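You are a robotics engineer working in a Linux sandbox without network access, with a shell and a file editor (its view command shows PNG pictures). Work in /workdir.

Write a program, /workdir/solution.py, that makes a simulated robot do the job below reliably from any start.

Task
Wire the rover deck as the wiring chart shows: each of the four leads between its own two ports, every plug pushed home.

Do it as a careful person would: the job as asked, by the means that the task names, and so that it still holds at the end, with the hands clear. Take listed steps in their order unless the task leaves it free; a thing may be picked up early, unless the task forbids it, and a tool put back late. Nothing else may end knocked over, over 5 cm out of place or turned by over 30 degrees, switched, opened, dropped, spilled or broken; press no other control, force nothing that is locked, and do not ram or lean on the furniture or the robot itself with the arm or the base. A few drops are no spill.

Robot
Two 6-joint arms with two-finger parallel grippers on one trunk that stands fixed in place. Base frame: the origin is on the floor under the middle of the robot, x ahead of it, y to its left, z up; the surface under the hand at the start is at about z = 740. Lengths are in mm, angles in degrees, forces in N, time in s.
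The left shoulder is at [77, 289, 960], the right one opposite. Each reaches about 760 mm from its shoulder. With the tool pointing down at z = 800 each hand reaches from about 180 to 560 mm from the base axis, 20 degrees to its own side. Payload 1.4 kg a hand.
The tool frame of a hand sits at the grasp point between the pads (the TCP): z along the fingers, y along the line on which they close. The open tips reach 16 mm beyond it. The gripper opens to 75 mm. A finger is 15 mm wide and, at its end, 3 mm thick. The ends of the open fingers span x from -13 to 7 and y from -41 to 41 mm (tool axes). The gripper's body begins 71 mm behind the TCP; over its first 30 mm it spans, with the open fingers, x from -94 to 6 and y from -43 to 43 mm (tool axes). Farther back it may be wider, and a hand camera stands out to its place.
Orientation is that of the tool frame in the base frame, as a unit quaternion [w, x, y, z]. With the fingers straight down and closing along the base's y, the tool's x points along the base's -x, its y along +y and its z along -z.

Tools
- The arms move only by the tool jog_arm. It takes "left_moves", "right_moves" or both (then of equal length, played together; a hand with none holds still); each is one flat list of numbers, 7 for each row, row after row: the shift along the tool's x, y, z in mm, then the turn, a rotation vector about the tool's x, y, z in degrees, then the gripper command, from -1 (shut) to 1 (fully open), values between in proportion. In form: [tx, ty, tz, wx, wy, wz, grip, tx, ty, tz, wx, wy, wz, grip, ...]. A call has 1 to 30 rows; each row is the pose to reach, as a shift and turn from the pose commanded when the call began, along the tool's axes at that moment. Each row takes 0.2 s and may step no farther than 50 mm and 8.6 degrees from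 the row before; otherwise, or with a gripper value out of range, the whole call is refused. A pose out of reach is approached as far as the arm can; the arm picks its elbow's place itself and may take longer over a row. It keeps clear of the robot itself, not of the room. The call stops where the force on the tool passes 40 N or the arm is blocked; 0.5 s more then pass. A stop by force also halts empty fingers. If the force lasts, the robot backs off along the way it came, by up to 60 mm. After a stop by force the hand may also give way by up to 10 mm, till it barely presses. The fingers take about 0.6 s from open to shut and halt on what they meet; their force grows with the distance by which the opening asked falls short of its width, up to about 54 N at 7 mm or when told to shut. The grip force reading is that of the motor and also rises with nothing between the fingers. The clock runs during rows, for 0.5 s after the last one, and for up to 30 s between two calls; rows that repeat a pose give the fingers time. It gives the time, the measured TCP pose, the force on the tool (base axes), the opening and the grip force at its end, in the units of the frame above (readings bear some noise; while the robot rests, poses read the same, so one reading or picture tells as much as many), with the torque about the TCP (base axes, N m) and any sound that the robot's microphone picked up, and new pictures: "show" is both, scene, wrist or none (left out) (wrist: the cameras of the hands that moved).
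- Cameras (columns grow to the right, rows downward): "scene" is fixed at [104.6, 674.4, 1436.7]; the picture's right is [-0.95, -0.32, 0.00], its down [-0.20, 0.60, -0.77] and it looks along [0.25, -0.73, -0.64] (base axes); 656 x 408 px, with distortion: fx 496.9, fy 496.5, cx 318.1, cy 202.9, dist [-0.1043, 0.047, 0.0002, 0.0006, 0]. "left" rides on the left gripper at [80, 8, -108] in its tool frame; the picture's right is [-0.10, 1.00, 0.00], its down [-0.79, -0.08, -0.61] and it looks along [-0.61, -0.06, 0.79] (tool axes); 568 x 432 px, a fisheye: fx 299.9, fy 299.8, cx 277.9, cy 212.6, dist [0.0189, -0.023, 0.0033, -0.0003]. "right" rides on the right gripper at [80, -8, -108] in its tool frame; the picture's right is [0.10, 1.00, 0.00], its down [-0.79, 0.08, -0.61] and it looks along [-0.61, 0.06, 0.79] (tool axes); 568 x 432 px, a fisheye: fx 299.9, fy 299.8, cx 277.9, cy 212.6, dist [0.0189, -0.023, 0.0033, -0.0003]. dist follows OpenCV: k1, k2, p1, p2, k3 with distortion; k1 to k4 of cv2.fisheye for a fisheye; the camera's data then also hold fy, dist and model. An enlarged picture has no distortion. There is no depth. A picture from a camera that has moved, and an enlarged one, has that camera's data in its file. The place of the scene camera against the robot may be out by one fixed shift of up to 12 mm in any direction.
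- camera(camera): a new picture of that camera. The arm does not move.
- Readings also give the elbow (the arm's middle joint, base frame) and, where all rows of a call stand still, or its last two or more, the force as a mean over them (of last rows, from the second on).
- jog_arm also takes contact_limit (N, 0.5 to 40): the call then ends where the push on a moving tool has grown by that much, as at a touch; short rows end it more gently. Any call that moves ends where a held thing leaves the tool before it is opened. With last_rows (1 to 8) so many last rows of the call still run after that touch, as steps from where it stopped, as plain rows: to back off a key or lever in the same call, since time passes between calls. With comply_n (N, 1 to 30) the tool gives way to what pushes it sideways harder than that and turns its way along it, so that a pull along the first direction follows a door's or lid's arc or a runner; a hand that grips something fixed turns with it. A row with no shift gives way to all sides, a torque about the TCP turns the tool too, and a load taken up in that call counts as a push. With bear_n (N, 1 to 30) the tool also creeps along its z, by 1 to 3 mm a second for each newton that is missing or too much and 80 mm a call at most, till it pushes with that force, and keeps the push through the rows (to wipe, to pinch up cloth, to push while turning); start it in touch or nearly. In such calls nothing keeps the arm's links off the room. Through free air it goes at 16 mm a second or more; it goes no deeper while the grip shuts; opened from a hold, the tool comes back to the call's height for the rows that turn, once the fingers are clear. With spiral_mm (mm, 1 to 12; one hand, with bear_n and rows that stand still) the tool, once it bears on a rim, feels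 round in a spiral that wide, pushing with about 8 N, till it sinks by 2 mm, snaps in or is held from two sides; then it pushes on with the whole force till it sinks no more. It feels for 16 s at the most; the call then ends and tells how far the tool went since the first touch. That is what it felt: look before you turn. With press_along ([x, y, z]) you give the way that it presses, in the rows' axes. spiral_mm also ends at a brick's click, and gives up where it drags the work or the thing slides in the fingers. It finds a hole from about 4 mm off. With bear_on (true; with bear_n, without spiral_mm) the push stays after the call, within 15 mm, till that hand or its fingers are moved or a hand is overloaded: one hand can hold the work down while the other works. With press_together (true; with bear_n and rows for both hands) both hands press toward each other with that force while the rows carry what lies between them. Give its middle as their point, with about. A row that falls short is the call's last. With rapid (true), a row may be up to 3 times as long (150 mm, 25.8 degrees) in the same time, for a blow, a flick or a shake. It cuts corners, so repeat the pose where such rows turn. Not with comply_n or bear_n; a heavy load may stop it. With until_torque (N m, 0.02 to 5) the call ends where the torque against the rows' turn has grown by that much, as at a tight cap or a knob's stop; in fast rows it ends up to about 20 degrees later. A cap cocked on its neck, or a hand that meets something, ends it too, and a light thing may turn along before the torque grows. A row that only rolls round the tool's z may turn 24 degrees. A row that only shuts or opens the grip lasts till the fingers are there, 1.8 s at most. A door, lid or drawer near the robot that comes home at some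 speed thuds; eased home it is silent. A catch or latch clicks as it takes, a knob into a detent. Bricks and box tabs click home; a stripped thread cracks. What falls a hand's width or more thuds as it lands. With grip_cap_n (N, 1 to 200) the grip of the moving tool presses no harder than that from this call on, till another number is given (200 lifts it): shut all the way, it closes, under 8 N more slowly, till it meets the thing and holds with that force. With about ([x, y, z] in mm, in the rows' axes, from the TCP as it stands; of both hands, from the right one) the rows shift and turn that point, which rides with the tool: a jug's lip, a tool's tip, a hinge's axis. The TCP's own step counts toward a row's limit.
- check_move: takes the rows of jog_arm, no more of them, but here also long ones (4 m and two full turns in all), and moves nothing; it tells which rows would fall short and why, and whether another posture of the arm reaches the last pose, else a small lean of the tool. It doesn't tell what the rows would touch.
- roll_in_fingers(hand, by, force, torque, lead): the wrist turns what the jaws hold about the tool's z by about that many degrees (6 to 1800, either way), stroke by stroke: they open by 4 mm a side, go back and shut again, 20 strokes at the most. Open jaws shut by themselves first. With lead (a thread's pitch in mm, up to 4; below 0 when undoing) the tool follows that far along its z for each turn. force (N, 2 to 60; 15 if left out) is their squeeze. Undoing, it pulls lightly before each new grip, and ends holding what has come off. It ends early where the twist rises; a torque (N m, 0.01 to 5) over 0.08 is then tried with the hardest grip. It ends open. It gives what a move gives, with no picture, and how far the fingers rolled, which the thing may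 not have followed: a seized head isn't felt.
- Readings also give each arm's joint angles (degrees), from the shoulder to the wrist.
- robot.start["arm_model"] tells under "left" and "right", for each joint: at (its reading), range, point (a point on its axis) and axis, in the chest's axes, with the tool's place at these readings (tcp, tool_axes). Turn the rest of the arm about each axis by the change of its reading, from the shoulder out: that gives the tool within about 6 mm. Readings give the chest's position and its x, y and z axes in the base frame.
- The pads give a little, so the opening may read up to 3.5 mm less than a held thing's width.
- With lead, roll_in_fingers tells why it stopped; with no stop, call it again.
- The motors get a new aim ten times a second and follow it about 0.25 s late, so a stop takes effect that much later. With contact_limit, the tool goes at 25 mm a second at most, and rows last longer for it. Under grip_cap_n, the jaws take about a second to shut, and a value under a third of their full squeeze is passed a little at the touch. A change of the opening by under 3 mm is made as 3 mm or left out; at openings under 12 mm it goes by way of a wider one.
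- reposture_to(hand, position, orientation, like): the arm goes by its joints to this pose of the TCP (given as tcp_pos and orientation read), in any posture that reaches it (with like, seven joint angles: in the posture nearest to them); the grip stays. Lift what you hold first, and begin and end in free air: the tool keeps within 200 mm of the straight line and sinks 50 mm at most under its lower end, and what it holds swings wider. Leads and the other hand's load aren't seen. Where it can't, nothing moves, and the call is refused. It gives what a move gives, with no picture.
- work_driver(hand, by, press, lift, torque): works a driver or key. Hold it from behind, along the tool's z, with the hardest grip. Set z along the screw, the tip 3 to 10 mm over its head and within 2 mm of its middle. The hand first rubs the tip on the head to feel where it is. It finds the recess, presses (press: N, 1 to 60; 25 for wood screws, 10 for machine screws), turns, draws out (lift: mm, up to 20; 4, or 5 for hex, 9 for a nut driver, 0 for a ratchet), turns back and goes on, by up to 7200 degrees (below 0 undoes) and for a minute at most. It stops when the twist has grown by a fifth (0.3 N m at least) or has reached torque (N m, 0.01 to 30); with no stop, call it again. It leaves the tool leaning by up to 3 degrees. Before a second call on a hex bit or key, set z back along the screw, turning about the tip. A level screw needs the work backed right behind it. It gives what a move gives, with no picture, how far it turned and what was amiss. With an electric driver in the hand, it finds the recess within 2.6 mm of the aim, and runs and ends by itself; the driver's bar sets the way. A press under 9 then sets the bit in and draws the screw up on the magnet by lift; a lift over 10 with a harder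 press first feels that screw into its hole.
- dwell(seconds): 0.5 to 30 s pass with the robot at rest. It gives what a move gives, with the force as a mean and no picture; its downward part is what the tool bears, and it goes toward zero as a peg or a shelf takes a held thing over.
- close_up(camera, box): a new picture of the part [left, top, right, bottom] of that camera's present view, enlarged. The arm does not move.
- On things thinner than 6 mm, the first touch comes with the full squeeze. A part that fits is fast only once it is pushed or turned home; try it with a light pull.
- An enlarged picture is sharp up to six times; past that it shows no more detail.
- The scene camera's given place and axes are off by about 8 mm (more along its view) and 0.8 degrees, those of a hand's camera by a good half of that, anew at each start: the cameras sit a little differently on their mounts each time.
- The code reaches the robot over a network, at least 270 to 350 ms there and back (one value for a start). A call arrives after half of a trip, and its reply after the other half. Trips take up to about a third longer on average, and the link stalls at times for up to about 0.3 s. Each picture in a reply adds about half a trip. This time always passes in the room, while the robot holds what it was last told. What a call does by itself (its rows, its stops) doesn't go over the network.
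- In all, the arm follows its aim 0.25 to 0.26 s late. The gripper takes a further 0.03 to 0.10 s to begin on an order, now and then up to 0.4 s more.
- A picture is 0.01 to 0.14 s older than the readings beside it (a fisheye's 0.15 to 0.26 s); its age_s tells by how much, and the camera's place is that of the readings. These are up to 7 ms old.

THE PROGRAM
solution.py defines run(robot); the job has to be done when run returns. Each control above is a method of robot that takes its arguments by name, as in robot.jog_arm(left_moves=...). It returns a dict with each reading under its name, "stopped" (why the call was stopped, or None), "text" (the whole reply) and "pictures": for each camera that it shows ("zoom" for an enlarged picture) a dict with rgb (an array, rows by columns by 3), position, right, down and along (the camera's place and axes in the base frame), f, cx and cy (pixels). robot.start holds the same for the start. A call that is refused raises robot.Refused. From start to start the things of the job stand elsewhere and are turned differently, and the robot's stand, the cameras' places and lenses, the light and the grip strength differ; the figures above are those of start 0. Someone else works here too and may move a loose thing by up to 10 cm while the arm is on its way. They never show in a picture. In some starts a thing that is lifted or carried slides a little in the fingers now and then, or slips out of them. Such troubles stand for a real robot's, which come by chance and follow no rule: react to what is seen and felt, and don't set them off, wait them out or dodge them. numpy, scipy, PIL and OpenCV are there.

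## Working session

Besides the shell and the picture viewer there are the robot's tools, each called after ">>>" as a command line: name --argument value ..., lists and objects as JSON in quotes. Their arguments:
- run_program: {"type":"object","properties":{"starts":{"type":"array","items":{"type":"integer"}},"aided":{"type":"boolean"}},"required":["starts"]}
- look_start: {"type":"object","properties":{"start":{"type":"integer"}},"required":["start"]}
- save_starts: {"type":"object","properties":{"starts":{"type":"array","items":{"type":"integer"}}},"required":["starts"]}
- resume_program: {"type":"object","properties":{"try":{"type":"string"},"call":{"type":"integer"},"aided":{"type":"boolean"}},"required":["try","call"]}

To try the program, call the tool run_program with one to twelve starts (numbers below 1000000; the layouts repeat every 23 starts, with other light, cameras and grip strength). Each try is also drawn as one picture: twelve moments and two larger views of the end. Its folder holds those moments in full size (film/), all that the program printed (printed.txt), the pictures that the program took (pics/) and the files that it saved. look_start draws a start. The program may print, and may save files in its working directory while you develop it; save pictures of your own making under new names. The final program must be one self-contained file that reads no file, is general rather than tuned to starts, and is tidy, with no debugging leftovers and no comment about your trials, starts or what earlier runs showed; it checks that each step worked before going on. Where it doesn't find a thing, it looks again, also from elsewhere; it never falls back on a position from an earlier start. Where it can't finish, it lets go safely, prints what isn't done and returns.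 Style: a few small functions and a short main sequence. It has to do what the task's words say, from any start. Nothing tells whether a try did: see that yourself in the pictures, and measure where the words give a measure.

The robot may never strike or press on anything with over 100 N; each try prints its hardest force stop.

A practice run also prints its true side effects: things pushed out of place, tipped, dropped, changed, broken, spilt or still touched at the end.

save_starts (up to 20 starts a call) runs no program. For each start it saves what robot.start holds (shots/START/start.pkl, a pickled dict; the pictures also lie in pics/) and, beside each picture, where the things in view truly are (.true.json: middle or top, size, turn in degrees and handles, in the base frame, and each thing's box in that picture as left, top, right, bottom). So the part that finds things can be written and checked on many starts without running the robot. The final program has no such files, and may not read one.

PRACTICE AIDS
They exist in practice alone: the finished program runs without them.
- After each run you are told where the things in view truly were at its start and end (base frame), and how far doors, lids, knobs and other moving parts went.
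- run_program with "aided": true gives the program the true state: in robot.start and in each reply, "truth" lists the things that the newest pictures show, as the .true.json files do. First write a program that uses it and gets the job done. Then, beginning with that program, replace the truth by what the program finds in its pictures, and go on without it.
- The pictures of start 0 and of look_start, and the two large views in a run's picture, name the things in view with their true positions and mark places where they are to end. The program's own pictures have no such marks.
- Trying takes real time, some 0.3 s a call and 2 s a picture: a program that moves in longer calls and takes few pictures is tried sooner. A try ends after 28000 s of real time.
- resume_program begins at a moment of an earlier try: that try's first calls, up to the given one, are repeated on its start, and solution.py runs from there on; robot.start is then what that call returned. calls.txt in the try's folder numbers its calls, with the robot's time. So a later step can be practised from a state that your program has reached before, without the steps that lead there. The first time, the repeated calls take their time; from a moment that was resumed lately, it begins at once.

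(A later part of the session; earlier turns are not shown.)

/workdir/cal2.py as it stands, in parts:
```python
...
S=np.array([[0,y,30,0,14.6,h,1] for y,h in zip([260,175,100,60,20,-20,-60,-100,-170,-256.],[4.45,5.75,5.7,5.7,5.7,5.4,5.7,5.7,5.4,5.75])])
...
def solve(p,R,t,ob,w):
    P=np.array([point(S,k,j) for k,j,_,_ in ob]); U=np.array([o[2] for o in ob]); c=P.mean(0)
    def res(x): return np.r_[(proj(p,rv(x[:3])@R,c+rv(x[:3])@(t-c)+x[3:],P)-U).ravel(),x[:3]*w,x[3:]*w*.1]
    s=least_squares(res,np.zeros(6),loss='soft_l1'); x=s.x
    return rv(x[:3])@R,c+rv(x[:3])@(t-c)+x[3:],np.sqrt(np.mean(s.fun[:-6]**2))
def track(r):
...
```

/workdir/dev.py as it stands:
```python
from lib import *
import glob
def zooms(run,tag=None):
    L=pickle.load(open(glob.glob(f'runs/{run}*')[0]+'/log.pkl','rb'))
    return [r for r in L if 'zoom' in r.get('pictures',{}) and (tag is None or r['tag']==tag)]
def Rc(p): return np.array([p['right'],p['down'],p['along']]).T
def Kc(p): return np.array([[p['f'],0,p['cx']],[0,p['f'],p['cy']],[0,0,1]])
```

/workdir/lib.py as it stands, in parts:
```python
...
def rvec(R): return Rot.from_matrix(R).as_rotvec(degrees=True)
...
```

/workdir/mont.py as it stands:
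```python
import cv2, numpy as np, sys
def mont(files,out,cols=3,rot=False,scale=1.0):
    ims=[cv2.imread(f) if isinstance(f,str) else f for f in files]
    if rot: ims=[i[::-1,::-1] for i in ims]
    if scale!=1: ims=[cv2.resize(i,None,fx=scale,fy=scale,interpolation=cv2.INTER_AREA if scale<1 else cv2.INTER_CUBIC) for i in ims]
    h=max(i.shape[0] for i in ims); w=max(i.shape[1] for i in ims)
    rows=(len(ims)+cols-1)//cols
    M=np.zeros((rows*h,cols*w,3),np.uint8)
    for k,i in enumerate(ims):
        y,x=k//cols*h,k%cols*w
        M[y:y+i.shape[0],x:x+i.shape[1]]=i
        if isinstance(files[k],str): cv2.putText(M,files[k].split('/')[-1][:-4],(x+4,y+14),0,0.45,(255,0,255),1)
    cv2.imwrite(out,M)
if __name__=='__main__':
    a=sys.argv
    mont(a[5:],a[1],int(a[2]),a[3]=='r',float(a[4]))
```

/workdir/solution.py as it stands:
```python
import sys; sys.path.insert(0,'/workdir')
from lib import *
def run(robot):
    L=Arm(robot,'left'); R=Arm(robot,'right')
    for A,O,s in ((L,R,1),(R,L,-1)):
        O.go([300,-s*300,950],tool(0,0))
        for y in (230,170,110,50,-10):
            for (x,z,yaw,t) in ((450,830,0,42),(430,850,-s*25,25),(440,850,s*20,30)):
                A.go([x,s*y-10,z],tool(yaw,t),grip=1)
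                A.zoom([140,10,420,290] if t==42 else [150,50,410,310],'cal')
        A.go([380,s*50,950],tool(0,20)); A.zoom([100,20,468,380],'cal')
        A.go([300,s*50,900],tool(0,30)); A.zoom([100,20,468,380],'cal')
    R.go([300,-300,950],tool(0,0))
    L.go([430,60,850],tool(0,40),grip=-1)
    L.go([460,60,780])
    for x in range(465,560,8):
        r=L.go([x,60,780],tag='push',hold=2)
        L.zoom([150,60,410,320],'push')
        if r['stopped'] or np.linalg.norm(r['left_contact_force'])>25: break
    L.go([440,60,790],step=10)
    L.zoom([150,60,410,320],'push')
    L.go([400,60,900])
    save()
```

```bash
cd /workdir; cat > cal4.py <<'EOF'
import cal2
from cal2 import *
cal2.S[:]=np.load('S.npy')
st=pickle.load(open('shots/0/start.pkl','rb')); KS={s:Kin(st,s) for s in('left','right')}
D=[]
for r in zooms('005','cal'):
    v=track(r); l=r['last']; s=r['side']; q=np.array(l[s+'_joint angles'])[[0,1,3,4,5,6]]
    p,R,J=KS[s].fk(q); D.append((s=='right',v[0]['position'],Rc(v[0]),v[1],v[2],p,R,J))
def res(x,show=False):
    sc=x[0]; Rd=rv([0,0,x[4]]); td=np.array([480,0,740])+x[1:4]; out=[]
    for s,c,Rr,Rm,tm,p,R,J in D:
        a=x[5+s*15:20+s*15]
        dq=a[:6].copy(); dq[1:4]+=a[6:9]*np.degrees(J[2,1:4])/300
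        d=J@dq; dR=rv(d[3:]); ct=p+d[:3]+dR@(c-p+R@a[9:12]); Rt=dR@rv(R@a[12:15])@Rr
        e=np.r_[Rd@tm*sc+td-ct,rvec(Rd@Rm@Rt.T)]; out+=[e/[.5,.8,.5,.1,.2,.2]]
        if show: print(int(s),e)
    for s in (0,1): out+=[x[5+s*15:20+s*15]/([2]*6+[1]*3+[3]*3+[.4]*3)]
    return np.concatenate(out)
s=least_squares(res,np.r_[1,np.zeros(34)]); x=s.x; res(x,True); print('pitch',40*x[0],x[1:5]); print(x[5:20]); print(x[20:]); print(40*np.sqrt(np.linalg.inv(s.jac.T@s.jac)[0,0]))
EOF
python3 cal4.py
```

```text
0 [-0.26 -0.67  0.35 -0.21 -0.05 -0.27]
0 [ 0.24  0.71  0.55 -0.17 -0.28 -0.06]
0 [ 0.79  0.24  1.04 -0.39 -0.1   0.06]
0 [-0.02  0.8  -0.03 -0.09 -0.1   0.02]
0 [ 0.3   0.28  0.7  -0.04 -0.21 -0.12]
0 [ 0.45 -0.06  0.2  -0.24 -0.17  0.06]
0 [ 0.15  0.62 -0.02  0.03 -0.01 -0.03]
0 [ 0.46  0.26  0.83  0.07 -0.17 -0.12]
0 [ 0.32  0.23  0.18 -0.14 -0.09  0.06]
0 [ 0.06  0.59 -0.13  0.04  0.03 -0.05]
0 [-0.52  0.02  0.4   0.18 -0.22 -0.13]
0 [ 0.52  0.4  -0.14 -0.06 -0.03  0.08]
0 [-0.1   0.69  0.14  0.11  0.02  0.01]
0 [-0.35  0.11  0.2   0.23 -0.14 -0.13]
0 [ 0.4   0.68 -0.73 -0.01  0.04  0.13]
0 [-1.66 -1.69 -1.29  0.19 -0.22 -0.04]
0 [-0.79 -1.   -2.27  0.38 -0.07  0.11]
1 [-0.05 -0.52  0.27  0.18 -0.02  0.14]
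1 [ 0.47  0.42  0.23  0.1  -0.06  0.06]
1 [0.58 0.37 0.85 0.3  0.12 0.01]
1 [-0.13 -0.32 -0.12  0.   -0.15 -0.09]
1 [ 0.22  0.2   0.71 -0.05 -0.02  0.05]
1 [ 0.3  -0.15  0.49  0.22 -0.    0.03]
1 [-0.05 -0.32  0.01  0.   -0.05 -0.01]
1 [ 0.03 -0.1   0.2  -0.07 -0.18  0.1 ]
1 [ 0.23 -0.28  0.06  0.1  -0.03 -0.07]
1 [ 0.12 -0.64 -0.23 -0.05 -0.14  0.  ]
1 [-0.58 -0.31  0.31 -0.12 -0.27  0.07]
1 [ 0.4  -0.    0.06  0.04  0.06 -0.1 ]
1 [-0.01 -0.57 -0.38 -0.07 -0.14 -0.07]
1 [-0.65 -0.94  0.07 -0.1  -0.3   0.12]
1 [ 0.31 -0.66 -0.25  0.03 -0.04 -0.1 ]
1 [-1.35  1.22 -1.33 -0.09 -0.24  0.11]
1 [ 0.14  0.4  -0.94 -0.28  0.04  0.02]
pitch 39.87795392775423 [ 2.25 13.91 -2.09  1.72]
[-1.87 -1.22 -0.52  0.84 -0.19  2.1  -0.47 -2.13  1.31  5.48 -2.52  7.84  0.16 -0.36 -0.03]
[ 2.24 -1.53 -0.87 -3.5   0.78  0.96 -0.64 -2.4   1.12  3.87 -2.96  5.05 -0.41 -0.29  0.09]
0.06320449990540886
```

```bash
cd /workdir; df -h . | tail -1; mkdir -p src; cat > src/a_base.py <<'EOF'
"""Wires the rover deck: four leads, eight plugs.

All places are in the deck's frame (mm, degrees): x into the port face, y to the left along it,
z up from the table. Each arm learns its own errors against that frame by reading the port labels.
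A plug's frame sits in the front of its body, x along the nose: pushed home, it is its port's frame.
"""
from functools import lru_cache
from itertools import product

import cv2
import numpy as np
from numpy.linalg import inv, norm
from scipy.optimize import least_squares
from scipy.spatial.transform import Rotation


class Trouble(Exception):
    """A step did not work."""


# ---------------------------------------------------------------- poses and pictures

def pose(shift=(0, 0, 0), turn=(0, 0, 0)):
    T = np.eye(4)
    T[:3, :3] = cv2.Rodrigues(np.radians(np.array(turn, float)))[0]
    T[:3, 3] = shift
    return T


def frame(origin, axes):
    T = pose(origin)
    T[:3, :3] = Rotation.from_matrix(np.transpose(axes)).as_matrix()
    return T


def parts(T):
    """Shift and rotation vector of a pose, as six numbers."""
    return np.r_[T[:3, 3], Rotation.from_matrix(T[:3, :3]).as_rotvec(degrees=True)]


def gap(A, B):
    """Shift and turn from pose A to pose B, in the outer axes."""
    return np.r_[B[:3, 3] - A[:3, 3], parts(B @ inv(A))[3:]]


def nudged(T, step):
    """Pose T shifted, and turned about its own origin, in the outer axes."""
    moved = pose(turn=step[3:]) @ T
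    moved[:3, 3] = T[:3, 3] + step[:3]
    return moved


def apply(T, points):
    return np.asarray(points, float) @ T[:3, :3].T + T[:3, 3]


def hand_pose(place, heading, tilt):
    """Fingers pointing down, tilted forward by tilt toward the heading."""
    return pose(place, (0, 0, heading)) @ pose(turn=(0, 180 - tilt, 0))


class View:
    """A picture with its lens; camera is where it was taken from, as well as is known."""

    def __init__(self, picture):
        self.rgb = np.asarray(picture["rgb"], np.float32)
        self.camera = frame(picture["position"], [picture[k] for k in ("right", "down", "along")])
        self.f = np.array([picture["f"], picture.get("fy", picture["f"])])
        self.centre = np.array([picture["cx"], picture["cy"]])
        self.fisheye = picture["dist"] if picture.get("model") == "fisheye" else None

    def project(self, points, camera=None):
        p = apply(inv(self.camera if camera is None else camera), points)
        if self.fisheye is None:
            return p[..., :2] / np.maximum(p[..., 2:], 1) * self.f + self.centre
        off = norm(p[..., :2], axis=-1, keepdims=True) + 1e-9
        angle = np.minimum(np.arctan2(off, p[..., 2:]), 1.5)
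        bent = angle * np.polyval([*self.fisheye[::-1], 1], angle ** 2)
        return p[..., :2] / off * bent * self.f + self.centre

    def ray(self, pixel):
        """Direction of a close-up's pixel, in the camera's axes."""
        return np.r_[(pixel - self.centre) / self.f, 1]

    def shows(self, point, margin=10):
        pixel = self.project(point)
        return (pixel > margin).all() and (pixel < np.array(self.rgb.shape[1::-1]) - margin).all()

    def colours(self, points):
        """The colours seen toward a grid of points."""
        return cv2.remap(self.rgb, self.project(points).astype(np.float32), None, cv2.INTER_LINEAR)


def grid(origin, across, down, width, height):
    """Points of a flat picture, width by height, about its middle."""
    u, v = np.meshgrid(np.arange(width) - (width - 1) / 2, np.arange(height) - (height - 1) / 2)
    return np.asarray(origin) + u[..., None] * np.asarray(across) + v[..., None] * np.asarray(down)


def peak(scores):
    """Best score of a template match, and its offset from the middle."""
    _, best, _, (x, y) = cv2.minMaxLoc(scores)
    if not (0 < x < scores.shape[1] - 1 and 0 < y < scores.shape[0] - 1):
        return 0, np.zeros(2)
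    fine = [(a - c) / (2 * (a - 2 * b + c) - 1e-9) for a, b, c in (scores[y, x - 1:x + 2], scores[y - 1:y + 2, x])]
    return best, np.array([x, y]) + fine - (np.array(scores.shape[::-1]) - 1) / 2


EOF
cat > src/b_deck.py <<'EOF'
# ---------------------------------------------------------------- the deck

TABLE = 740
PORT_HEIGHT = 30
LABEL_HEIGHT = PORT_HEIGHT + 14.7
ROUND, USB, JACK, NET = (6.6, 0), (13.4, 5.8), (4.4, 0), (13, 9)
# name: (y, rim of the hole, size of the label's letters, light letters on dark)
PORTS = {
    "BATTERY: 12 V OUT": (262.5, ROUND, 4.54, False),
    "CAMERA: DATA": (175.1, USB, 5.9, False),
    "COMPUTER: 12 V IN": (100, ROUND, 5.72, False),
    "COMPUTER: USB A": (60, USB, 5.72, False),
    "COMPUTER: USB B": (20, USB, 5.72, False),
    "COMPUTER: SERIAL": (-20, JACK, 5.5, False),
    "COMPUTER: NET A": (-60, NET, 5.88, False),
    "COMPUTER: NET B": (-100, NET, 5.88, False),
    "DRIVER: SERIAL": (-171.8, JACK, 5.5, True),
    "SCANNER: NET": (-259.4, NET, 5.9, True),
}
# letter: (width, its strokes as x y x y ...), capitals being 69 high
FONT = {
    " ": (28, ""),
    "1": (56, "12 52 29 65 30 69 30 5|11 5 48 5"),
    "2": (56, "11 52 16 61 28 64 40 61 44 50 39 39 14 17 10 5 47 5"),
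    "A": (72, "8 -2 36 70 64 -2|18 23 54 23"),
    "B": (72, "42 36 53 41 56 50 54 59 44 64 14 64 14 5 44 5 56 10 60 20 56 31 42 36 14 36"),
    "D": (72, "14 64 38 64 53 57 61 43 61 26 53 12 38 5 14 5 14 64"),
    "E": (67, "56 64 14 64 14 5 58 5|14 35 53 35"),
    "I": (28, "14 0 14 69"),
    "L": (61, "14 69 14 5 53 5"),
    "N": (72, "13 0 13 69 59 0 59 69"),
    "O": (78, "39 64 55 59 65 46 65 23 55 9 39 4 23 9 12 23 12 46 23 59 39 64"),
    "R": (72, "14 0 14 64 44 64 55 58 59 48 55 37 44 32 14 32|43 32 63 -2"),
    "S": (67, "53 54 48 62 33 65 18 61 13 50 19 40 48 31 56 20 50 8 33 4 16 8 10 17"),
    "T": (61, "6 64 55 64|30 64 30 0"),
    "U": (72, "13 69 13 24 18 11 28 5 44 5 54 11 59 24 59 69"),
    "V": (67, "7 71 33 0 59 71"),
}
KERNING = {"AT": -7, "TA": -7, " A": -4}


def port_pose(port):
    return pose((0, PORTS[port][0], PORT_HEIGHT))


@lru_cache(None)
def lettering(text, height):
    """The text drawn height pixels high, and the offsets of its letters from its middle."""
    edges = np.cumsum([0] + [FONT[c][0] + KERNING.get(text[i:i + 2], 0) for i, c in enumerate(text)])
    edges = edges - edges[-1] / 2
    ink = np.zeros((600, 2400), np.uint8)
    for letter, x in zip(text, edges):
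        for stroke in filter(None, FONT[letter][1].split("|")):
            line = np.array(stroke.split(), float).reshape(-1, 2)
            cv2.polylines(ink[161:440], [np.int32((line + [x, -34.5]) * [4, -4] + [1200, 139])], False, 255, 52)
    scale = height / 276
    width, rows = 2 * int(edges[-1] * 4 * scale + height / 4) + 1, 2 * int(0.75 * height) + 1
    ink = cv2.GaussianBlur(ink.astype(np.float32), (0, 0), 0.6 / scale)
    shrink = np.array([[scale, 0, width // 2 - 1200 * scale], [0, scale, rows // 2 - 300 * scale]])
    middles = [(a + b) * 2 * scale for c, a, b in zip(text, edges, edges[1:]) if c != " "]
    return cv2.warpAffine(ink, shrink, (width, rows)), middles


@lru_cache(None)
def face_marks(fine):
    """(point, template, sign) of each label, or if fine of each letter and each rim (sign 0)."""
    marks, scale = [], 6 if fine else 2.5
    for name, (y, (wide, high), size, light) in PORTS.items():
        label, middles = lettering(name.split(": ")[1], size * scale)
        point, sign = np.array([0, y + 0.2, LABEL_HEIGHT]), 1 if light else -1
        if not fine:
            marks.append((point, label, sign))
            continue
        middle = (np.array(label.shape[::-1]) - 1) / 2
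        for x in middles:
            letter = cv2.getRectSubPix(label, (31, len(label)), (middle[0] + x, middle[1]))
            marks.append((point - [0, x / scale, 0], letter, sign))
        u, v = np.abs(grid((0, 0), (1, 0), (0, 1), int((wide + 3) * scale), int(((high or wide) + 3) * scale))).T / scale
        off = np.maximum(u - wide / 2, v - high / 2) if high else np.hypot(u, v) - wide / 2
        marks.append((np.array([0, y, PORT_HEIGHT]), np.exp(-off.T ** 2 / 0.32).astype(np.float32), 0))
    return scale, marks


def match_marks(view, fine, reach):
    """Points of the port face found within reach of where they are expected, and their pixels."""
    scale, marks = face_marks(fine)
    points, pixels = [], []
    for point, template, sign in marks:
        if not view.shows(point):
            continue
        rows, width = np.array(template.shape) + 2 * int(reach * scale)
        grey = view.colours(grid(point, (0, -1 / scale, 0), (0, 0, -1 / scale), width, rows)).mean(2)
        grey = sign * grey if sign else np.hypot(cv2.Sobel(grey, -1, 1, 0), cv2.Sobel(grey, -1, 0, 1))
        score, offset = peak(cv2.matchTemplate(grey, template, cv2.TM_CCOEFF_NORMED))
        if score > (0.78 if fine and sign else 0.6):
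            points.append(point)
            pixels.append(view.project(point - np.r_[0, offset / scale]))
    return np.array(points), np.array(pixels)


def fit_camera(view, points, pixels, slack, noise):
    """Moves view.camera, by about slack, till the points fall on their pixels. Gives the inliers."""
    pivot = pose(points.mean(0))

    def moved(x):
        return pivot @ pose(x[:3], x[3:]) @ inv(pivot) @ view.camera

    def misses(x):
        return np.r_[(view.project(points, moved(x)) - pixels).ravel() / noise, x / slack]

    x = least_squares(misses, np.zeros(6), loss="soft_l1").x
    x = least_squares(misses, x, loss="cauchy", f_scale=2).x
    view.camera = moved(x)
    return points[norm(view.project(points) - pixels, axis=1) < 3 * noise]


def register(view, doubt):
    """Corrects view.camera, thought right to doubt mm, by the port labels. Tells whether it could."""
    before, found = view.camera, []
    slack = np.array([1, 1, 1, 0.2, 0.2, 0.2]) * doubt
    for fine, reach, noise in ((False, doubt + 3, 2), (False, min(doubt, 8), 1), (True, 2, 0.4), (True, 1, 0.3)):
        points, pixels = match_marks(view, fine, reach)
        found = fit_camera(view, points, pixels, slack, noise) if len(points) else []
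    if len(found) >= (6 if doubt < 10 else 14) and np.ptp(found[:, 1]) > 25:
        return True
    view.camera = before
    return False


EOF
cat > src/c_arm.py <<'EOF'
# ---------------------------------------------------------------- the arms

JOINTS = [0, 1, 3, 4, 5, 6]
FINGERTIPS = pose((6, 0, 16))                             # the point between their rear corners, from the TCP
STIFFNESS = np.radians([80, 80, 80, 10, 10, 10])          # N m per degree that a joint trails its aim
FRICTION = np.array([0.3, 0.6, 0.55, 0.6, 0.4, 0.42])     # degrees that it trails when running free
# How far the arm's errors may go: base shift, joint offsets, sag of three joints, hand shift and turn.
ERROR_SIZES = np.r_[60, 60, 10, 15, [2] * 5, [1] * 3, [1] * 3, [0.4] * 3]


class Arm:
    """One arm. Its poses are those of the fingertips, in the deck's frame."""

    def __init__(self, robot, side):
        self.robot, self.side = robot, side
        model, chest = robot.start["arm_model"][side], np.array(robot.start["chest position"])
        self.zero, self.limits = np.array(model["at"])[JOINTS], np.array(model["range"])[JOINTS].T
        self.pivots, self.axes = np.array(model["point"])[JOINTS] + chest, np.array(model["axis"])[JOINTS]
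        self.home = frame(model["tcp"] + chest, model["tool_axes"])
        self.lens = View(robot.start["pictures"][side])
        self.mount = inv(self.home) @ self.lens.camera
        self.eye = inv(FINGERTIPS) @ self.mount
        self.base, self.errors, self.sightings = pose((0, 0, -TABLE)), np.zeros(len(ERROR_SIZES)), []
        self.q = self.aim = self.zero
        self.opening = 75
        self.read(robot.start)

    def chain(self, q):
        """The TCP in the robot's frame, and each joint's effect on it per degree."""
        T, pivots, axes = np.eye(4), [], []
        for pivot, axis, angle in zip(self.pivots, self.axes, q - self.zero):
            pivots.append(apply(T, pivot))
            axes.append(T[:3, :3] @ axis)
            turn = pose(turn=axis * angle)
            turn[:3, 3] = pivot - turn[:3, :3] @ pivot
            T = T @ turn
        T = T @ self.home
        return T, np.hstack([np.radians(np.cross(axes, T[:3, 3] - pivots)), axes]).T

    def unchain(self, tcp, q):
        """The joint angles near q for a TCP, or None."""
        weight = np.array([1, 1, 1, 3, 3, 3])
        for _ in range(40):
            T, effect = self.chain(q)
            miss, effect = gap(T, tcp) * weight, effect * weight[:, None]
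            if norm(miss) < 0.02:
                return q
            step = np.linalg.solve(effect.T @ effect + 0.02 * np.eye(6), effect.T @ miss)
            q = np.clip(q + step * min(1, 20 / np.abs(step).max()), *self.limits)
        return None

    def flaws(self, q, errors):
        """What the errors add before the joints, to them, and after them."""
        sag = np.r_[0, errors[9:12] * self.chain(q)[1][2, 1:4] / 5, 0, 0]
        return pose(errors[:3]) @ self.base, errors[3:9] + sag, FINGERTIPS @ pose(errors[12:15], errors[15:])

    def place(self, q, errors=None):
        before, offsets, after = self.flaws(q, self.errors if errors is None else errors)
        return before @ self.chain(q + offsets)[0] @ after

    def angles(self, T, near=None):
        """The joint readings at which the hand truly stands at T, or None."""
        q = self.q if near is None else near
        for _ in range(2):
            before, offsets, after = self.flaws(q, self.errors)
            q = self.unchain(inv(before) @ T @ inv(after), q + offsets)
            if q is None:
                return None
            q = q - offsets
        return q

    @property
    def hand(self):
        return self.place(self.q)

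    def learn(self, view):
        """Refits the arm's errors with one more registered view."""
        self.sightings.append((view.q, view.camera @ inv(self.eye)))

        def misses(errors):
            off = [gap(self.place(q, errors), seen) / [0.7, 1, 0.6, 0.15, 0.3, 0.2] for q, seen in self.sightings]
            return np.r_[np.ravel(off), errors / ERROR_SIZES]

        self.errors = least_squares(misses, self.errors, x_scale=ERROR_SIZES, max_nfev=6).x

    def read(self, reply):
        tcp = pose(reply[self.side + "_tcp_pos"])
        tcp[:3, :3] = Rotation.from_quat(np.roll(reply[self.side + "_orientation"], -1)).as_matrix()
        rough = np.array(reply[self.side + "_joint angles"])[JOINTS]
        exact = self.unchain(tcp, rough)
        self.q = rough if exact is None else exact
        self.width = reply[self.side + "_grip_width"]
        self.force = np.array(reply[self.side + "_contact_force"])

    def play(self, aims, **options):
        """Sends joint aims, one a row."""
        for first in range(0, len(aims), 30):
            origin, rows = inv(self.chain(self.aim)[0]), []
            for self.aim in aims[first:first + 30]:
                rows += [*parts(origin @ self.chain(self.aim)[0]), self.opening / 37.5 - 1]
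            reply = self.robot.jog_arm(**{self.side + "_moves": [float(x) for x in rows]}, **options)
            self.read(reply)
            if reply["stopped"]:
                self.aim = self.q
                raise Trouble(f"the {self.side} arm was stopped: {reply['stopped']}")

    def glide(self, goals, pace=35):
        """Runs the aim through joint angles, pace mm a row at most."""
        aims, last = [], self.aim
        for goal in goals:
            step = gap(self.chain(last)[0], self.chain(goal)[0])
            rows = int(max(norm(step[:3]) / pace, np.abs(goal - last).max() / 5, norm(step[3:]) / 7)) + 1
            aims += list(np.linspace(last, goal, rows + 1)[1:])
            last = goal
        self.play(aims)

    def lead(self, change):
        """How far the aims must lie ahead for the joints to make this change against their friction."""
        lead, way = self.aim - self.q, np.sign(change)
        return np.where(np.abs(change) < 0.03, lead, way * np.clip(way * lead, FRICTION, 2.5 * FRICTION))

    def go(self, *goals, pace=35):
        """Moves the hand through poses, in straight lines where the joints allow."""
        path, T = [self.q], self.hand
        for goal in goals:
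            end = self.angles(goal, path[-1])
            if end is None:
                raise Trouble(f"the {self.side} arm can't reach that far")
            step = gap(T, goal)
            count = int(max(norm(step[:3]) / pace, np.abs(end - path[-1]).max() / 6)) + 1
            for share, q in zip(np.linspace(0, 1, count + 1)[1:], np.linspace(path[-1], end, count + 1)[1:]):
                between = self.place(q)
                between[:3, 3] = T[:3, 3] + share * step[:3]
                straight = self.angles(between, q)
                path.append(q if straight is None else straight)
            T = goal
        self.glide([q + FRICTION * np.clip((q - last) / 0.2, -1, 1) for last, q in zip(path, path[1:])], pace * 1.3)

    def settle(self, goal, within=0.5, tries=6):
        """Brings the fingertips to the goal's place in spite of the joints' friction."""
        end = self.angles(goal)
        if end is None:
            raise Trouble(f"the {self.side} arm can't reach that far")
        for _ in range(tries):
            miss = gap(self.hand, goal)
            if norm(miss[:3]) < within and norm(miss[3:]) < 1:
                break
            self.glide([end + self.lead(end - self.q)])

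    def grip(self, opening):
        self.opening = opening
        self.play([self.aim] * 2)

    def seen(self, picture):
        view = View(picture)
        q = self.unchain(view.camera @ inv(self.mount), self.q)
        view.q = self.q if q is None else q
        view.camera = self.place(view.q) @ self.eye
        return view

    def look(self):
        return self.seen(self.robot.camera(camera=self.side)["pictures"][self.side])

    def zoom(self, point, half):
        """A close-up of half pixels to each side of a point."""
        size = np.array(self.lens.rgb.shape[1::-1])
        middle = np.clip(self.lens.project(point, self.hand @ self.eye), half, size - half)
        box = [int(x) for x in (*(middle - half), *(middle + half))]
        return self.seen(self.robot.close_up(camera=self.side, box=box)["pictures"]["zoom"])


EOF
cat > src/d_setup.py <<'EOF'
# ---------------------------------------------------------------- getting the bearings

HUES = {"red": 0, "yellow": 47, "green": 138, "blue": 220}


def coloured(rgb, colour):
    """Where a picture has a lead's colour."""
    hue, saturation, value = cv2.split(cv2.cvtColor(rgb, cv2.COLOR_RGB2HSV))
    near = np.abs((hue - HUES[colour] + 180) % 360 - 180) < {"green": 30, "blue": 20}.get(colour, 16)
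    return near & (saturation > (0.58 if colour == "yellow" else 0.4)) & (value > 20)


def thick_blobs(mask, width):
    """Pixel lists (x, y) of the parts of a mask that are at least width pixels thick, largest first."""
    disc = cv2.getStructuringElement(cv2.MORPH_ELLIPSE, (width, width))
    count, labels = cv2.connectedComponents(cv2.morphologyEx(mask.astype(np.uint8), cv2.MORPH_OPEN, disc))
    return sorted((np.argwhere(labels == i)[:, ::-1] for i in range(1, count)), key=len, reverse=True)


def rough_deck(view):
    """The deck's pose in the view's frame from the battery, driver and scanner, or None."""
    points = grid((540, 0, 35), (0, -2, 0), (-2, 0, 0), 500, 130)
    rgb, seen, known = view.colours(points), [], []
    for colour, y in (("yellow", 262), ("red", -172), ("blue", -259)):
        for blob in thick_blobs(coloured(rgb, colour), 15)[:1]:
            spots = points[blob[:, 1], blob[:, 0]]
            front = spots[spots[:, 0] < spots[:, 0].min() + 50]
            seen.append(complex(front[:, 0].min() + 20, front[:, 1].mean()))
            known.append(complex(0, y))
    if len(seen) < 2:
        return None
    seen, known = np.array(seen), np.array(known)
    turn = np.angle(np.vdot(known - known.mean(), seen - seen.mean())) if np.ptp(known.imag) > 200 else 0
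    origin = seen.mean() - known.mean() * np.exp(1j * turn)
    return pose((origin.real, origin.imag, 0), (0, 0, np.degrees(turn)))


EOF
cat > build.sh <<'EOF'
cat src/[a-y]_*.py > main.py
if [ "$1" = final ]; then cp main.py solution.py; else cat main.py src/z_dev.py $1 > solution.py; fi
EOF
cat > src/z_dev.py <<'EOF'


# ======================= development harness
import pickle as _pk, time as _time, traceback as _tb
np.set_printoptions(precision=2, suppress=True, linewidth=220)
_REC = []
def log(*a):
    with open('log.txt', 'a') as f: print(len(_REC), *a, file=f)
class _Rec:
    def __init__(s, robot): s.r = robot; s.start = robot.start; s.Refused = robot.Refused; s.npic = 0
    def __getattr__(s, name):
        def call(**kw):
            t = _time.time()
            r = getattr(s.r, name)(**kw)
            c = dict(r); c['pictures'] = {k: {a: b for a, b in p.items() if a != 'rgb'} for k, p in r.get('pictures', {}).items()}
            _REC.append((name, kw, c, _time.time() - t))
            if r.get('stopped') or 'sound' in r.get('text', '') or 'short' in r.get('text', ''): log('REPLY', r.get('stopped'), [l for l in r['text'].split('\n') if 'sound' in l or 'short' in l])
            return r
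        return call
def harness(f):
    def run(robot):
        t = _time.time()
        try: f(_Rec(robot))
        except Exception: log(_tb.format_exc()); raise
        finally:
            log('real time', _time.time() - t, 'cpu', _time.process_time(), {n: (sum(r[0] == n for r in _REC), round(sum(r[3] for r in _REC if r[0] == n))) for n in {r[0] for r in _REC}})
            st = dict(robot.start); _pk.dump((st, _REC), open('rec.pkl', 'wb'))
    return run
EOF
cat > e1.py <<'EOF'
@harness
def run(robot):
    L,R=Arm(robot,'left'),Arm(robot,'right')
    for A,s in ((L,1),(R,-1)): A.go(hand_pose((300,s*280,200),0,10))
    for A,s in ((L,1),(R,-1)):
        A.go(hand_pose((280,s*150,120),0,0)); A.zoom(A.hand[:3,3],95)
        A.go(hand_pose((330,s*100,190),0,20)); v=A.look(); D=rough_deck(v); log(None if D is None else parts(D))
        A.zoom(D[:3,3]+[0,0,40],110)
        A.go(hand_pose((300,s*280,200),0,10))
EOF
sh build.sh e1.py
```

```text
/dev/vda        252G  1.6G   80G   2% /
```

>>> run_program --starts '[0,5,6,8,12,14,17,22]'

```text
start 0: the program ran to its end; ended at 24 s after 14 calls; force stops 0; side effects: none; picture: runs/006_start0/film.png
truly, at the start (base frame, mm): red deck lead middle [283.0, 155.0, 743.0]; red plug middle [250.0, 48.0, 746.0], turned 175.0 degrees; red plug middle [296.0, 44.0, 746.0], turned 175.0 degrees; blue deck lead middle [380.0, 186.0, 743.0]; blue plug middle [393.0, 76.0, 746.0], turned -161.0 degrees; blue plug middle [436.0, 90.0, 746.0], turned -161.0 degrees; green deck lead middle [422.0, -109.0, 743.0]; green plug middle [403.0, 4.0, 746.0], turned -2.0 degrees; green plug middle [449.0, 2.0, 746.0], turned -2.0 degrees; yellow deck lead middle [237.0, -233.0, 742.0]; yellow plug middle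 [270.0, -115.0, 747.0], turned -26.0 degrees; yellow plug middle [311.0, -135.0, 747.0], turned -26.0 degrees
truly, at the end (base frame, mm): red deck lead middle [283.0, 155.0, 743.0]; red plug middle [250.0, 48.0, 746.0], turned 175.0 degrees; red plug middle [296.0, 44.0, 746.0], turned 175.0 degrees; blue deck lead middle [380.0, 186.0, 743.0]; blue plug middle [393.0, 76.0, 746.0], turned -161.0 degrees; blue plug middle [436.0, 90.0, 746.0], turned -161.0 degrees; green deck lead middle [422.0, -109.0, 743.0]; green plug middle [403.0, 4.0, 746.0], turned -2.0 degrees; green plug middle [449.0, 2.0, 746.0], turned -2.0 degrees; yellow deck lead middle [237.0, -233.0, 742.0]; yellow plug middle [270.0, -115.0, 747.0], turned -26.0 degrees; yellow plug middle [311.0, -135.0, 747.0], turned -26.0 degrees; gps receiver middle [410.0, 520.0, 748.0], turned -90.0 degrees; teal mailer right inner wall middle [373.0, 617.0, 741.0], turned to 0.0 degrees (shut 90.0, open 0.0); teal mailer right wall top middle [373.0, 649.0, 741.0], turned to 0.0 degrees (shut 90.0, open 0.0)
truly, parts that move: teal mailer right inner wall turns from 90 (shut) to 0 (open) degrees: 0 at the start, 0 to 0 on the way, 0 at the end; teal mailer right wall top turns from 90 (shut) to 0 (open) degrees: 0 at the start, 0 to 0 on the way, 0 at the end

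start 5: the program ran to its end; ended at 24 s after 14 calls; force stops 0; side effects: none; picture: runs/006_start5/film.png
truly, at the start (base frame, mm): red deck lead middle [425.0, 377.0, 743.0]; red plug middle [400.0, 268.0, 746.0], turned 179.0 degrees; red plug middle [446.0, 267.0, 746.0], turned 179.0 degrees; blue deck lead middle [474.0, 252.0, 744.0]; blue plug middle [459.0, 144.0, 746.0], turned -179.0 degrees; blue plug middle [505.0, 145.0, 746.0], turned -179.0 degrees; green deck lead middle [393.0, -33.0, 743.0]; green plug middle [406.0, 78.0, 746.0], turned -18.0 degrees; green plug middle [449.0, 69.0, 746.0], turned -18.0 degrees; yellow deck lead middle [269.0, -55.0, 740.0]; yellow plug middle [312.0, 72.0, 747.0], turned -21.0 degrees; yellow plug middle [347.0, 24.0, 747.0], turned -25.0 degrees
truly, at the end (base frame, mm): red deck lead middle [425.0, 377.0, 743.0]; red plug middle [400.0, 268.0, 746.0], turned 179.0 degrees; red plug middle [446.0, 267.0, 746.0], turned 179.0 degrees; blue deck lead middle [474.0, 252.0, 744.0]; blue plug middle [459.0, 144.0, 746.0], turned -179.0 degrees; blue plug middle [505.0, 145.0, 746.0], turned -179.0 degrees; green deck lead middle [393.0, -33.0, 743.0]; green plug middle [406.0, 78.0, 746.0], turned -18.0 degrees; green plug middle [449.0, 69.0, 746.0], turned -18.0 degrees; yellow deck lead middle [269.0, -55.0, 740.0]; yellow plug middle [312.0, 72.0, 747.0], turned -21.0 degrees; yellow plug middle [347.0, 24.0, 747.0], turned -25.0 degrees; gps receiver middle [460.0, 620.0, 748.0], turned -90.0 degrees

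start 6: the program ran to its end; ended at 23 s after 14 calls; force stops 0; side effects: none; picture: runs/006_start6/film.png
truly, at the start (base frame, mm): red deck lead middle [325.0, 300.0, 743.0]; red plug middle [281.0, 198.0, 746.0], turned 169.0 degrees; red plug middle [326.0, 188.0, 746.0], turned 169.0 degrees; blue deck lead middle [469.0, 258.0, 743.0]; blue plug middle [393.0, 176.0, 746.0], turned 149.0 degrees; blue plug middle [433.0, 152.0, 746.0], turned 149.0 degrees; green deck lead middle [472.0, -22.0, 743.0]; green plug middle [395.0, 62.0, 746.0], turned 31.0 degrees; green plug middle [434.0, 85.0, 746.0], turned 31.0 degrees; yellow deck lead middle [312.0, -60.0, 743.0]; yellow plug middle [280.0, 59.0, 747.0], turned 4.0 degrees; yellow plug middle [326.0, 62.0, 747.0], turned 4.0 degrees; gps receiver middle [410.0, 620.0, 748.0], turned -90.0 degrees
truly, at the end (base frame, mm): red deck lead middle [325.0, 300.0, 743.0]; red plug middle [281.0, 198.0, 746.0], turned 169.0 degrees; red plug middle [326.0, 188.0, 746.0], turned 169.0 degrees; blue deck lead middle [469.0, 258.0, 743.0]; blue plug middle [393.0, 176.0, 746.0], turned 149.0 degrees; blue plug middle [433.0, 152.0, 746.0], turned 149.0 degrees; green deck lead middle [472.0, -22.0, 743.0]; green plug middle [395.0, 62.0, 746.0], turned 31.0 degrees; green plug middle [434.0, 85.0, 746.0], turned 31.0 degrees; yellow deck lead middle [312.0, -60.0, 743.0]; yellow plug middle [280.0, 59.0, 747.0], turned 4.0 degrees; yellow plug middle [326.0, 62.0, 747.0], turned 4.0 degrees; gps receiver middle [410.0, 620.0, 748.0], turned -90.0 degrees

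start 8: the program ran to its end; ended at 23 s after 14 calls; force stops 0; side effects: none; picture: runs/006_start8/film.png
truly, at the start (base frame, mm): red deck lead middle [273.0, 211.0, 743.0]; red plug middle [278.0, 99.0, 746.0], turned -166.0 degrees; red plug middle [322.0, 111.0, 746.0], turned -166.0 degrees; blue deck lead middle [437.0, 126.0, 743.0]; blue plug middle [367.0, 40.0, 746.0], turned 153.0 degrees; blue plug middle [408.0, 19.0, 746.0], turned 153.0 degrees; green deck lead middle [438.0, -325.0, 743.0]; green plug middle [391.0, -221.0, 746.0], turned 13.0 degrees; green plug middle [436.0, -211.0, 746.0], turned 13.0 degrees; yellow deck lead middle [348.0, -153.0, 743.0]; yellow plug middle [293.0, -51.0, 747.0], turned 30.0 degrees; yellow plug middle [333.0, -28.0, 747.0], turned 30.0 degrees
truly, at the end (base frame, mm): red deck lead middle [273.0, 211.0, 743.0]; red plug middle [278.0, 99.0, 746.0], turned -166.0 degrees; red plug middle [322.0, 111.0, 746.0], turned -166.0 degrees; blue deck lead middle [437.0, 126.0, 743.0]; blue plug middle [367.0, 40.0, 746.0], turned 153.0 degrees; blue plug middle [408.0, 19.0, 746.0], turned 153.0 degrees; green deck lead middle [438.0, -325.0, 743.0]; green plug middle [391.0, -221.0, 746.0], turned 13.0 degrees; green plug middle [436.0, -211.0, 746.0], turned 13.0 degrees; yellow deck lead middle [348.0, -153.0, 743.0]; yellow plug middle [293.0, -51.0, 747.0], turned 30.0 degrees; yellow plug middle [333.0, -28.0, 747.0], turned 30.0 degrees; gps receiver middle [410.0, 470.0, 748.0], turned -90.0 degrees; teal mailer right inner wall middle [373.0, 567.0, 741.0], turned to 0.0 degrees (shut 90.0, open 0.0); teal mailer right wall top middle [373.0, 599.0, 741.0], turned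 to 0.0 degrees (shut 90.0, open 0.0); teal mailer right outer wall middle [373.0, 632.0, 741.0], turned to -0.0 degrees (shut 90.0, open 0.0)
truly, parts that move: teal mailer right inner wall turns from 90 (shut) to 0 (open) degrees: 0 at the start, 0 to 0 on the way, 0 at the end; teal mailer right wall top turns from 90 (shut) to 0 (open) degrees: 0 at the start, 0 to 0 on the way, 0 at the end; teal mailer right outer wall turns from 90 (shut) to 0 (open) degrees: -0 at the start, -0 to -0 on the way, -0 at the end

start 12: the program ran to its end; ended at 23 s after 14 calls; force stops 0; side effects: none; picture: runs/006_start12/film.png
truly, at the start (base frame, mm): red deck lead middle [252.0, 186.0, 743.0]; red plug middle [282.0, 79.0, 746.0], turned -153.0 degrees; red plug middle [323.0, 99.0, 746.0], turned -153.0 degrees; blue deck lead middle [421.0, 227.0, 743.0]; blue plug middle [413.0, 116.0, 746.0], turned -172.0 degrees; blue plug middle [459.0, 123.0, 746.0], turned -172.0 degrees; green deck lead middle [399.0, -298.0, 743.0]; green plug middle [403.0, -184.0, 746.0], turned -14.0 degrees; green plug middle [447.0, -194.0, 746.0], turned -14.0 degrees; yellow deck lead middle [315.0, -236.0, 743.0]; yellow plug middle [275.0, -119.0, 747.0], turned 8.0 degrees; yellow plug middle [321.0, -113.0, 747.0], turned 8.0 degrees; wiring chart middle [739.0, -149.0, 873.0], turned -84.0 degrees
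truly, at the end (base frame, mm): red deck lead middle [252.0, 186.0, 743.0]; red plug middle [282.0, 79.0, 746.0], turned -153.0 degrees; red plug middle [323.0, 99.0, 746.0], turned -153.0 degrees; blue deck lead middle [421.0, 227.0, 743.0]; blue plug middle [413.0, 116.0, 746.0], turned -172.0 degrees; blue plug middle [459.0, 123.0, 746.0], turned -172.0 degrees; green deck lead middle [399.0, -298.0, 743.0]; green plug middle [403.0, -184.0, 746.0], turned -14.0 degrees; green plug middle [447.0, -194.0, 746.0], turned -14.0 degrees; yellow deck lead middle [315.0, -236.0, 743.0]; yellow plug middle [275.0, -119.0, 747.0], turned 8.0 degrees; yellow plug middle [321.0, -113.0, 747.0], turned 8.0 degrees; gps receiver middle [410.0, 470.0, 748.0], turned -90.0 degrees; teal mailer right inner wall middle [374.0, 567.0, 741.0], turned to 0.0 degrees (shut 90.0, open 0.0); teal mailer right wall top middle [374.0, 599.0, 741.0], turned to 0.0 degrees (shut 90.0, open 0.0); teal mailer right outer wall middle [374.0, 632.0, 741.0], turned to -0.0 degrees (shut 90.0, open 0.0)
truly, parts that move: teal mailer right inner wall turns from 90 (shut) to 0 (open) degrees: 0 at the start, 0 to 0 on the way, 0 at the end; teal mailer right wall top turns from 90 (shut) to 0 (open) degrees: 0 at the start, 0 to 0 on the way, 0 at the end; teal mailer right outer wall turns from 90 (shut) to 0 (open) degrees: -0 at the start, -0 to -0 on the way, -0 at the end

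start 14: the program ran to its end; ended at 24 s after 14 calls; force stops 0; side effects: none; picture: runs/006_start14/film.png
truly, at the start (base frame, mm): red deck lead middle [362.0, 31.0, 743.0]; red plug middle [373.0, -80.0, 746.0], turned -163.0 degrees; red plug middle [417.0, -66.0, 746.0], turned -163.0 degrees; blue deck lead middle [430.0, 130.0, 743.0]; blue plug middle [413.0, 19.0, 746.0], turned -177.0 degrees; blue plug middle [459.0, 22.0, 746.0], turned -177.0 degrees; green deck lead middle [440.0, -276.0, 743.0]; green plug middle [449.0, -162.0, 746.0], turned -16.0 degrees; green plug middle [493.0, -175.0, 746.0], turned -16.0 degrees; yellow deck lead middle [336.0, -328.0, 743.0]; yellow plug middle [310.0, -208.0, 747.0], turned 1.0 degrees; yellow plug middle [356.0, -206.0, 747.0], turned 1.0 degrees
truly, at the end (base frame, mm): red deck lead middle [362.0, 31.0, 743.0]; red plug middle [373.0, -80.0, 746.0], turned -163.0 degrees; red plug middle [417.0, -66.0, 746.0], turned -163.0 degrees; blue deck lead middle [430.0, 130.0, 743.0]; blue plug middle [413.0, 19.0, 746.0], turned -177.0 degrees; blue plug middle [459.0, 22.0, 746.0], turned -177.0 degrees; green deck lead middle [440.0, -276.0, 743.0]; green plug middle [449.0, -162.0, 746.0], turned -16.0 degrees; green plug middle [493.0, -175.0, 746.0], turned -16.0 degrees; yellow deck lead middle [336.0, -328.0, 743.0]; yellow plug middle [310.0, -208.0, 747.0], turned 1.0 degrees; yellow plug middle [356.0, -206.0, 747.0], turned 1.0 degrees; gps receiver middle [460.0, 420.0, 748.0], turned -90.0 degrees; teal mailer right inner wall middle [424.0, 517.0, 741.0], turned to 0.0 degrees (shut 90.0, open 0.0); teal mailer right wall top middle [424.0, 549.0, 741.0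], turned to 0.0 degrees (shut 90.0, open 0.0); teal mailer right front ear middle [341.0, 591.0, 741.0], turned to -0.0 degrees (shut 90.0, open 0.0)
truly, parts that move: teal mailer right inner wall turns from 90 (shut) to 0 (open) degrees: 0 at the start, 0 to 0 on the way, 0 at the end; teal mailer right wall top turns from 90 (shut) to 0 (open) degrees: 0 at the start, 0 to 0 on the way, 0 at the end; teal mailer right front ear turns from 90 (shut) to 0 (open) degrees: -0 at the start, -0 to -0 on the way, -0 at the end

start 17: the program ran to its end; ended at 24 s after 14 calls; force stops 0; side effects: none; picture: runs/006_start17/film.png
truly, at the start (base frame, mm): red deck lead middle [301.0, 285.0, 743.0]; red plug middle [341.0, 181.0, 746.0], turned -147.0 degrees; red plug middle [379.0, 206.0, 746.0], turned -147.0 degrees; blue deck lead middle [494.0, 205.0, 743.0]; blue plug middle [435.0, 110.0, 746.0], turned 160.0 degrees; blue plug middle [478.0, 95.0, 746.0], turned 160.0 degrees; green deck lead middle [440.0, -99.0, 743.0]; green plug middle [443.0, 15.0, 746.0], turned -13.0 degrees; green plug middle [488.0, 4.0, 746.0], turned -13.0 degrees; yellow deck lead middle [306.0, -251.0, 743.0]; yellow plug middle [316.0, -128.0, 747.0], turned -15.0 degrees; yellow plug middle [360.0, -140.0, 747.0], turned -15.0 degrees
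truly, at the end (base frame, mm): red deck lead middle [301.0, 285.0, 743.0]; red plug middle [341.0, 181.0, 746.0], turned -147.0 degrees; red plug middle [379.0, 206.0, 746.0], turned -147.0 degrees; blue deck lead middle [494.0, 205.0, 743.0]; blue plug middle [435.0, 110.0, 746.0], turned 160.0 degrees; blue plug middle [478.0, 95.0, 746.0], turned 160.0 degrees; green deck lead middle [440.0, -99.0, 743.0]; green plug middle [443.0, 15.0, 746.0], turned -13.0 degrees; green plug middle [488.0, 4.0, 746.0], turned -13.0 degrees; yellow deck lead middle [306.0, -251.0, 743.0]; yellow plug middle [316.0, -128.0, 747.0], turned -15.0 degrees; yellow plug middle [360.0, -140.0, 747.0], turned -15.0 degrees; gps receiver middle [460.0, 520.0, 748.0], turned -90.0 degrees; teal mailer right inner wall middle [423.0, 617.0, 741.0], turned to 0.0 degrees (shut 90.0, open 0.0); teal mailer right wall top middle [423.0, 649.0, 741.0], turned to 0.0 degrees (shut 90.0, open 0.0)
truly, parts that move: teal mailer right inner wall turns from 90 (shut) to 0 (open) degrees: 0 at the start, 0 to 0 on the way, 0 at the end; teal mailer right wall top turns from 90 (shut) to 0 (open) degrees: 0 at the start, 0 to 0 on the way, 0 at the end

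start 22: the program ran to its end; ended at 23 s after 14 calls; force stops 0; side effects: none; picture: runs/006_start22/film.png
truly, at the start (base frame, mm): red deck lead middle [417.0, 136.0, 743.0]; red plug middle [366.0, 38.0, 746.0], turned 163.0 degrees; red plug middle [410.0, 24.0, 746.0], turned 163.0 degrees; blue deck lead middle [458.0, 286.0, 743.0]; blue plug middle [466.0, 174.0, 746.0], turned -164.0 degrees; blue plug middle [510.0, 187.0, 746.0], turned -164.0 degrees; green deck lead middle [463.0, -169.0, 743.0]; green plug middle [427.0, -60.0, 746.0], turned 7.0 degrees; green plug middle [472.0, -55.0, 746.0], turned 7.0 degrees; yellow deck lead middle [289.0, -173.0, 742.0]; yellow plug middle [330.0, -57.0, 747.0], turned -30.0 degrees; yellow plug middle [369.0, -81.0, 747.0], turned -30.0 degrees
truly, at the end (base frame, mm): red deck lead middle [417.0, 136.0, 743.0]; red plug middle [366.0, 38.0, 746.0], turned 163.0 degrees; red plug middle [410.0, 24.0, 746.0], turned 163.0 degrees; blue deck lead middle [458.0, 286.0, 743.0]; blue plug middle [466.0, 174.0, 746.0], turned -164.0 degrees; blue plug middle [510.0, 187.0, 746.0], turned -164.0 degrees; green deck lead middle [463.0, -169.0, 743.0]; green plug middle [427.0, -60.0, 746.0], turned 7.0 degrees; green plug middle [472.0, -55.0, 746.0], turned 7.0 degrees; yellow deck lead middle [289.0, -173.0, 742.0]; yellow plug middle [330.0, -57.0, 747.0], turned -30.0 degrees; yellow plug middle [369.0, -81.0, 747.0], turned -30.0 degrees; gps receiver middle [460.0, 520.0, 748.0], turned -90.0 degrees; teal mailer right inner wall middle [423.0, 617.0, 741.0], turned to 0.0 degrees (shut 90.0, open 0.0); teal mailer right wall top middle [423.0, 649.0, 741.0], turned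 to 0.0 degrees (shut 90.0, open 0.0)
truly, parts that move: teal mailer right inner wall turns from 90 (shut) to 0 (open) degrees: 0 at the start, 0 to 0 on the way, 0 at the end; teal mailer right wall top turns from 90 (shut) to 0 (open) degrees: 0 at the start, 0 to 0 on the way, 0 at the end
```

```bash
cd /workdir; cat > dv.py <<'EOF'
import sys, glob, json, pickle, re
import numpy as np, cv2
np.set_printoptions(precision=2, suppress=True, linewidth=220)
from mont import mont
def load(run):
    d=sorted(glob.glob(f'/workdir/runs/{run}*'))[0] if '/' not in run else run
    st,rec=pickle.load(open(d+'/rec.pkl','rb'))
    files={}
    for f in sorted(glob.glob(d+'/pics/*.png'),key=lambda f:int(f.split('/')[-1].split('_')[0])):
        n,c=f.split('/')[-1][:-4].split('_'); 
        if int(n)>0: files.setdefault(c,[]).append(f)
    for name,kw,r,t in rec:
        for c,p in r['pictures'].items(): p['file']=files[c].pop(0)
    return st,rec
def pic(p):
    q=dict(p); q['rgb']=cv2.imread(p['file'])[...,::-1].copy(); return q
class Replay:
    class Refused(Exception): pass
    def __init__(s,run): s.start,s.rec=load(run); s.n=0
    def __getattr__(s,name):
        def call(**kw):
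            n,k,r,t=s.rec[s.n]; s.n+=1
            assert n==name,(n,name,s.n)
            r=dict(r); r['pictures']={c:pic(p) for c,p in r['pictures'].items()}; return r
        return call
EOF
cat runs/006*/log.txt | cut -c1-200; python3 -c "
from dv import *
F=[];G=[]
for s in (0,5,6,8,12,14,17,22):
    st,rec=load(f'runs/006_start{s}'); Z=[r[2]['pictures']['zoom'] for r in rec if r[0]=='close_up']
    F+=[cv2.imread(Z[i]['file'])[::-1,::-1][180:380] for i in (0,2)]; G+=[Z[1]['file']]
mont(F,'v/a.png',4,scale=0.7); mont(G,'v/b.png',4,True,0.7)
"
```

```text
6 [508.66 -16.93   0.     0.     0.     1.02]
12 [461.24  -8.92   0.     0.     0.     2.47]
14 real time 22.001468896865845 cpu 0.694941303 {'jog_arm': (8, 13), 'close_up': (4, 6), 'camera': (2, 3)}
6 [ 527.91 -104.93    0.      0.      0.      7.23]
12 [452.06 -63.09   0.     0.     0.     2.31]
14 real time 20.67218327522278 cpu 0.754554208 {'close_up': (4, 5), 'camera': (2, 3), 'jog_arm': (8, 12)}
6 [ 524.2  -106.09    0.      0.      0.      3.52]
12 [523.   -99.62   0.     0.     0.    -2.71]
14 real time 20.797900915145874 cpu 0.653092827 {'close_up': (4, 6), 'jog_arm': (8, 12), 'camera': (2, 3)}
6 [503.68  -7.17   0.     0.     0.     0.66]
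12 [537.21  -0.35   0.     0.     0.     5.22]
14 real time 20.690953254699707 cpu 0.711956412 {'jog_arm': (8, 13), 'close_up': (4, 5), 'camera': (2, 3)}
6 [525.32  -9.99   0.     0.     0.    -0.33]
12 [505.92  13.48   0.     0.     0.    -1.62]
14 real time 20.0981605052948 cpu 0.667543381 {'jog_arm': (8, 13), 'close_up': (4, 5), 'camera': (2, 2)}
6 [534.72  76.99   0.     0.     0.    11.89]
12 [494.86  80.22   0.     0.     0.     3.54]
14 real time 21.829208612442017 cpu 0.702046802 {'jog_arm': (8, 13), 'camera': (2, 3), 'close_up': (4, 6)}
6 [480.09  64.9    0.     0.     0.     1.61]
12 [519.08 142.89   0.     0.     0.     3.31]
14 real time 21.518949031829834 cpu 0.728060778 {'close_up': (4, 6), 'camera': (2, 3), 'jog_arm': (8, 12)}
6 [477.   -14.27   0.     0.     0.     3.39]
12 [484.14 -51.95   0.     0.     0.     2.91]
14 real time 20.20105218887329 cpu 0.591031393 {'camera': (2, 2), 'jog_arm': (8, 12), 'close_up': (4, 5)}
```

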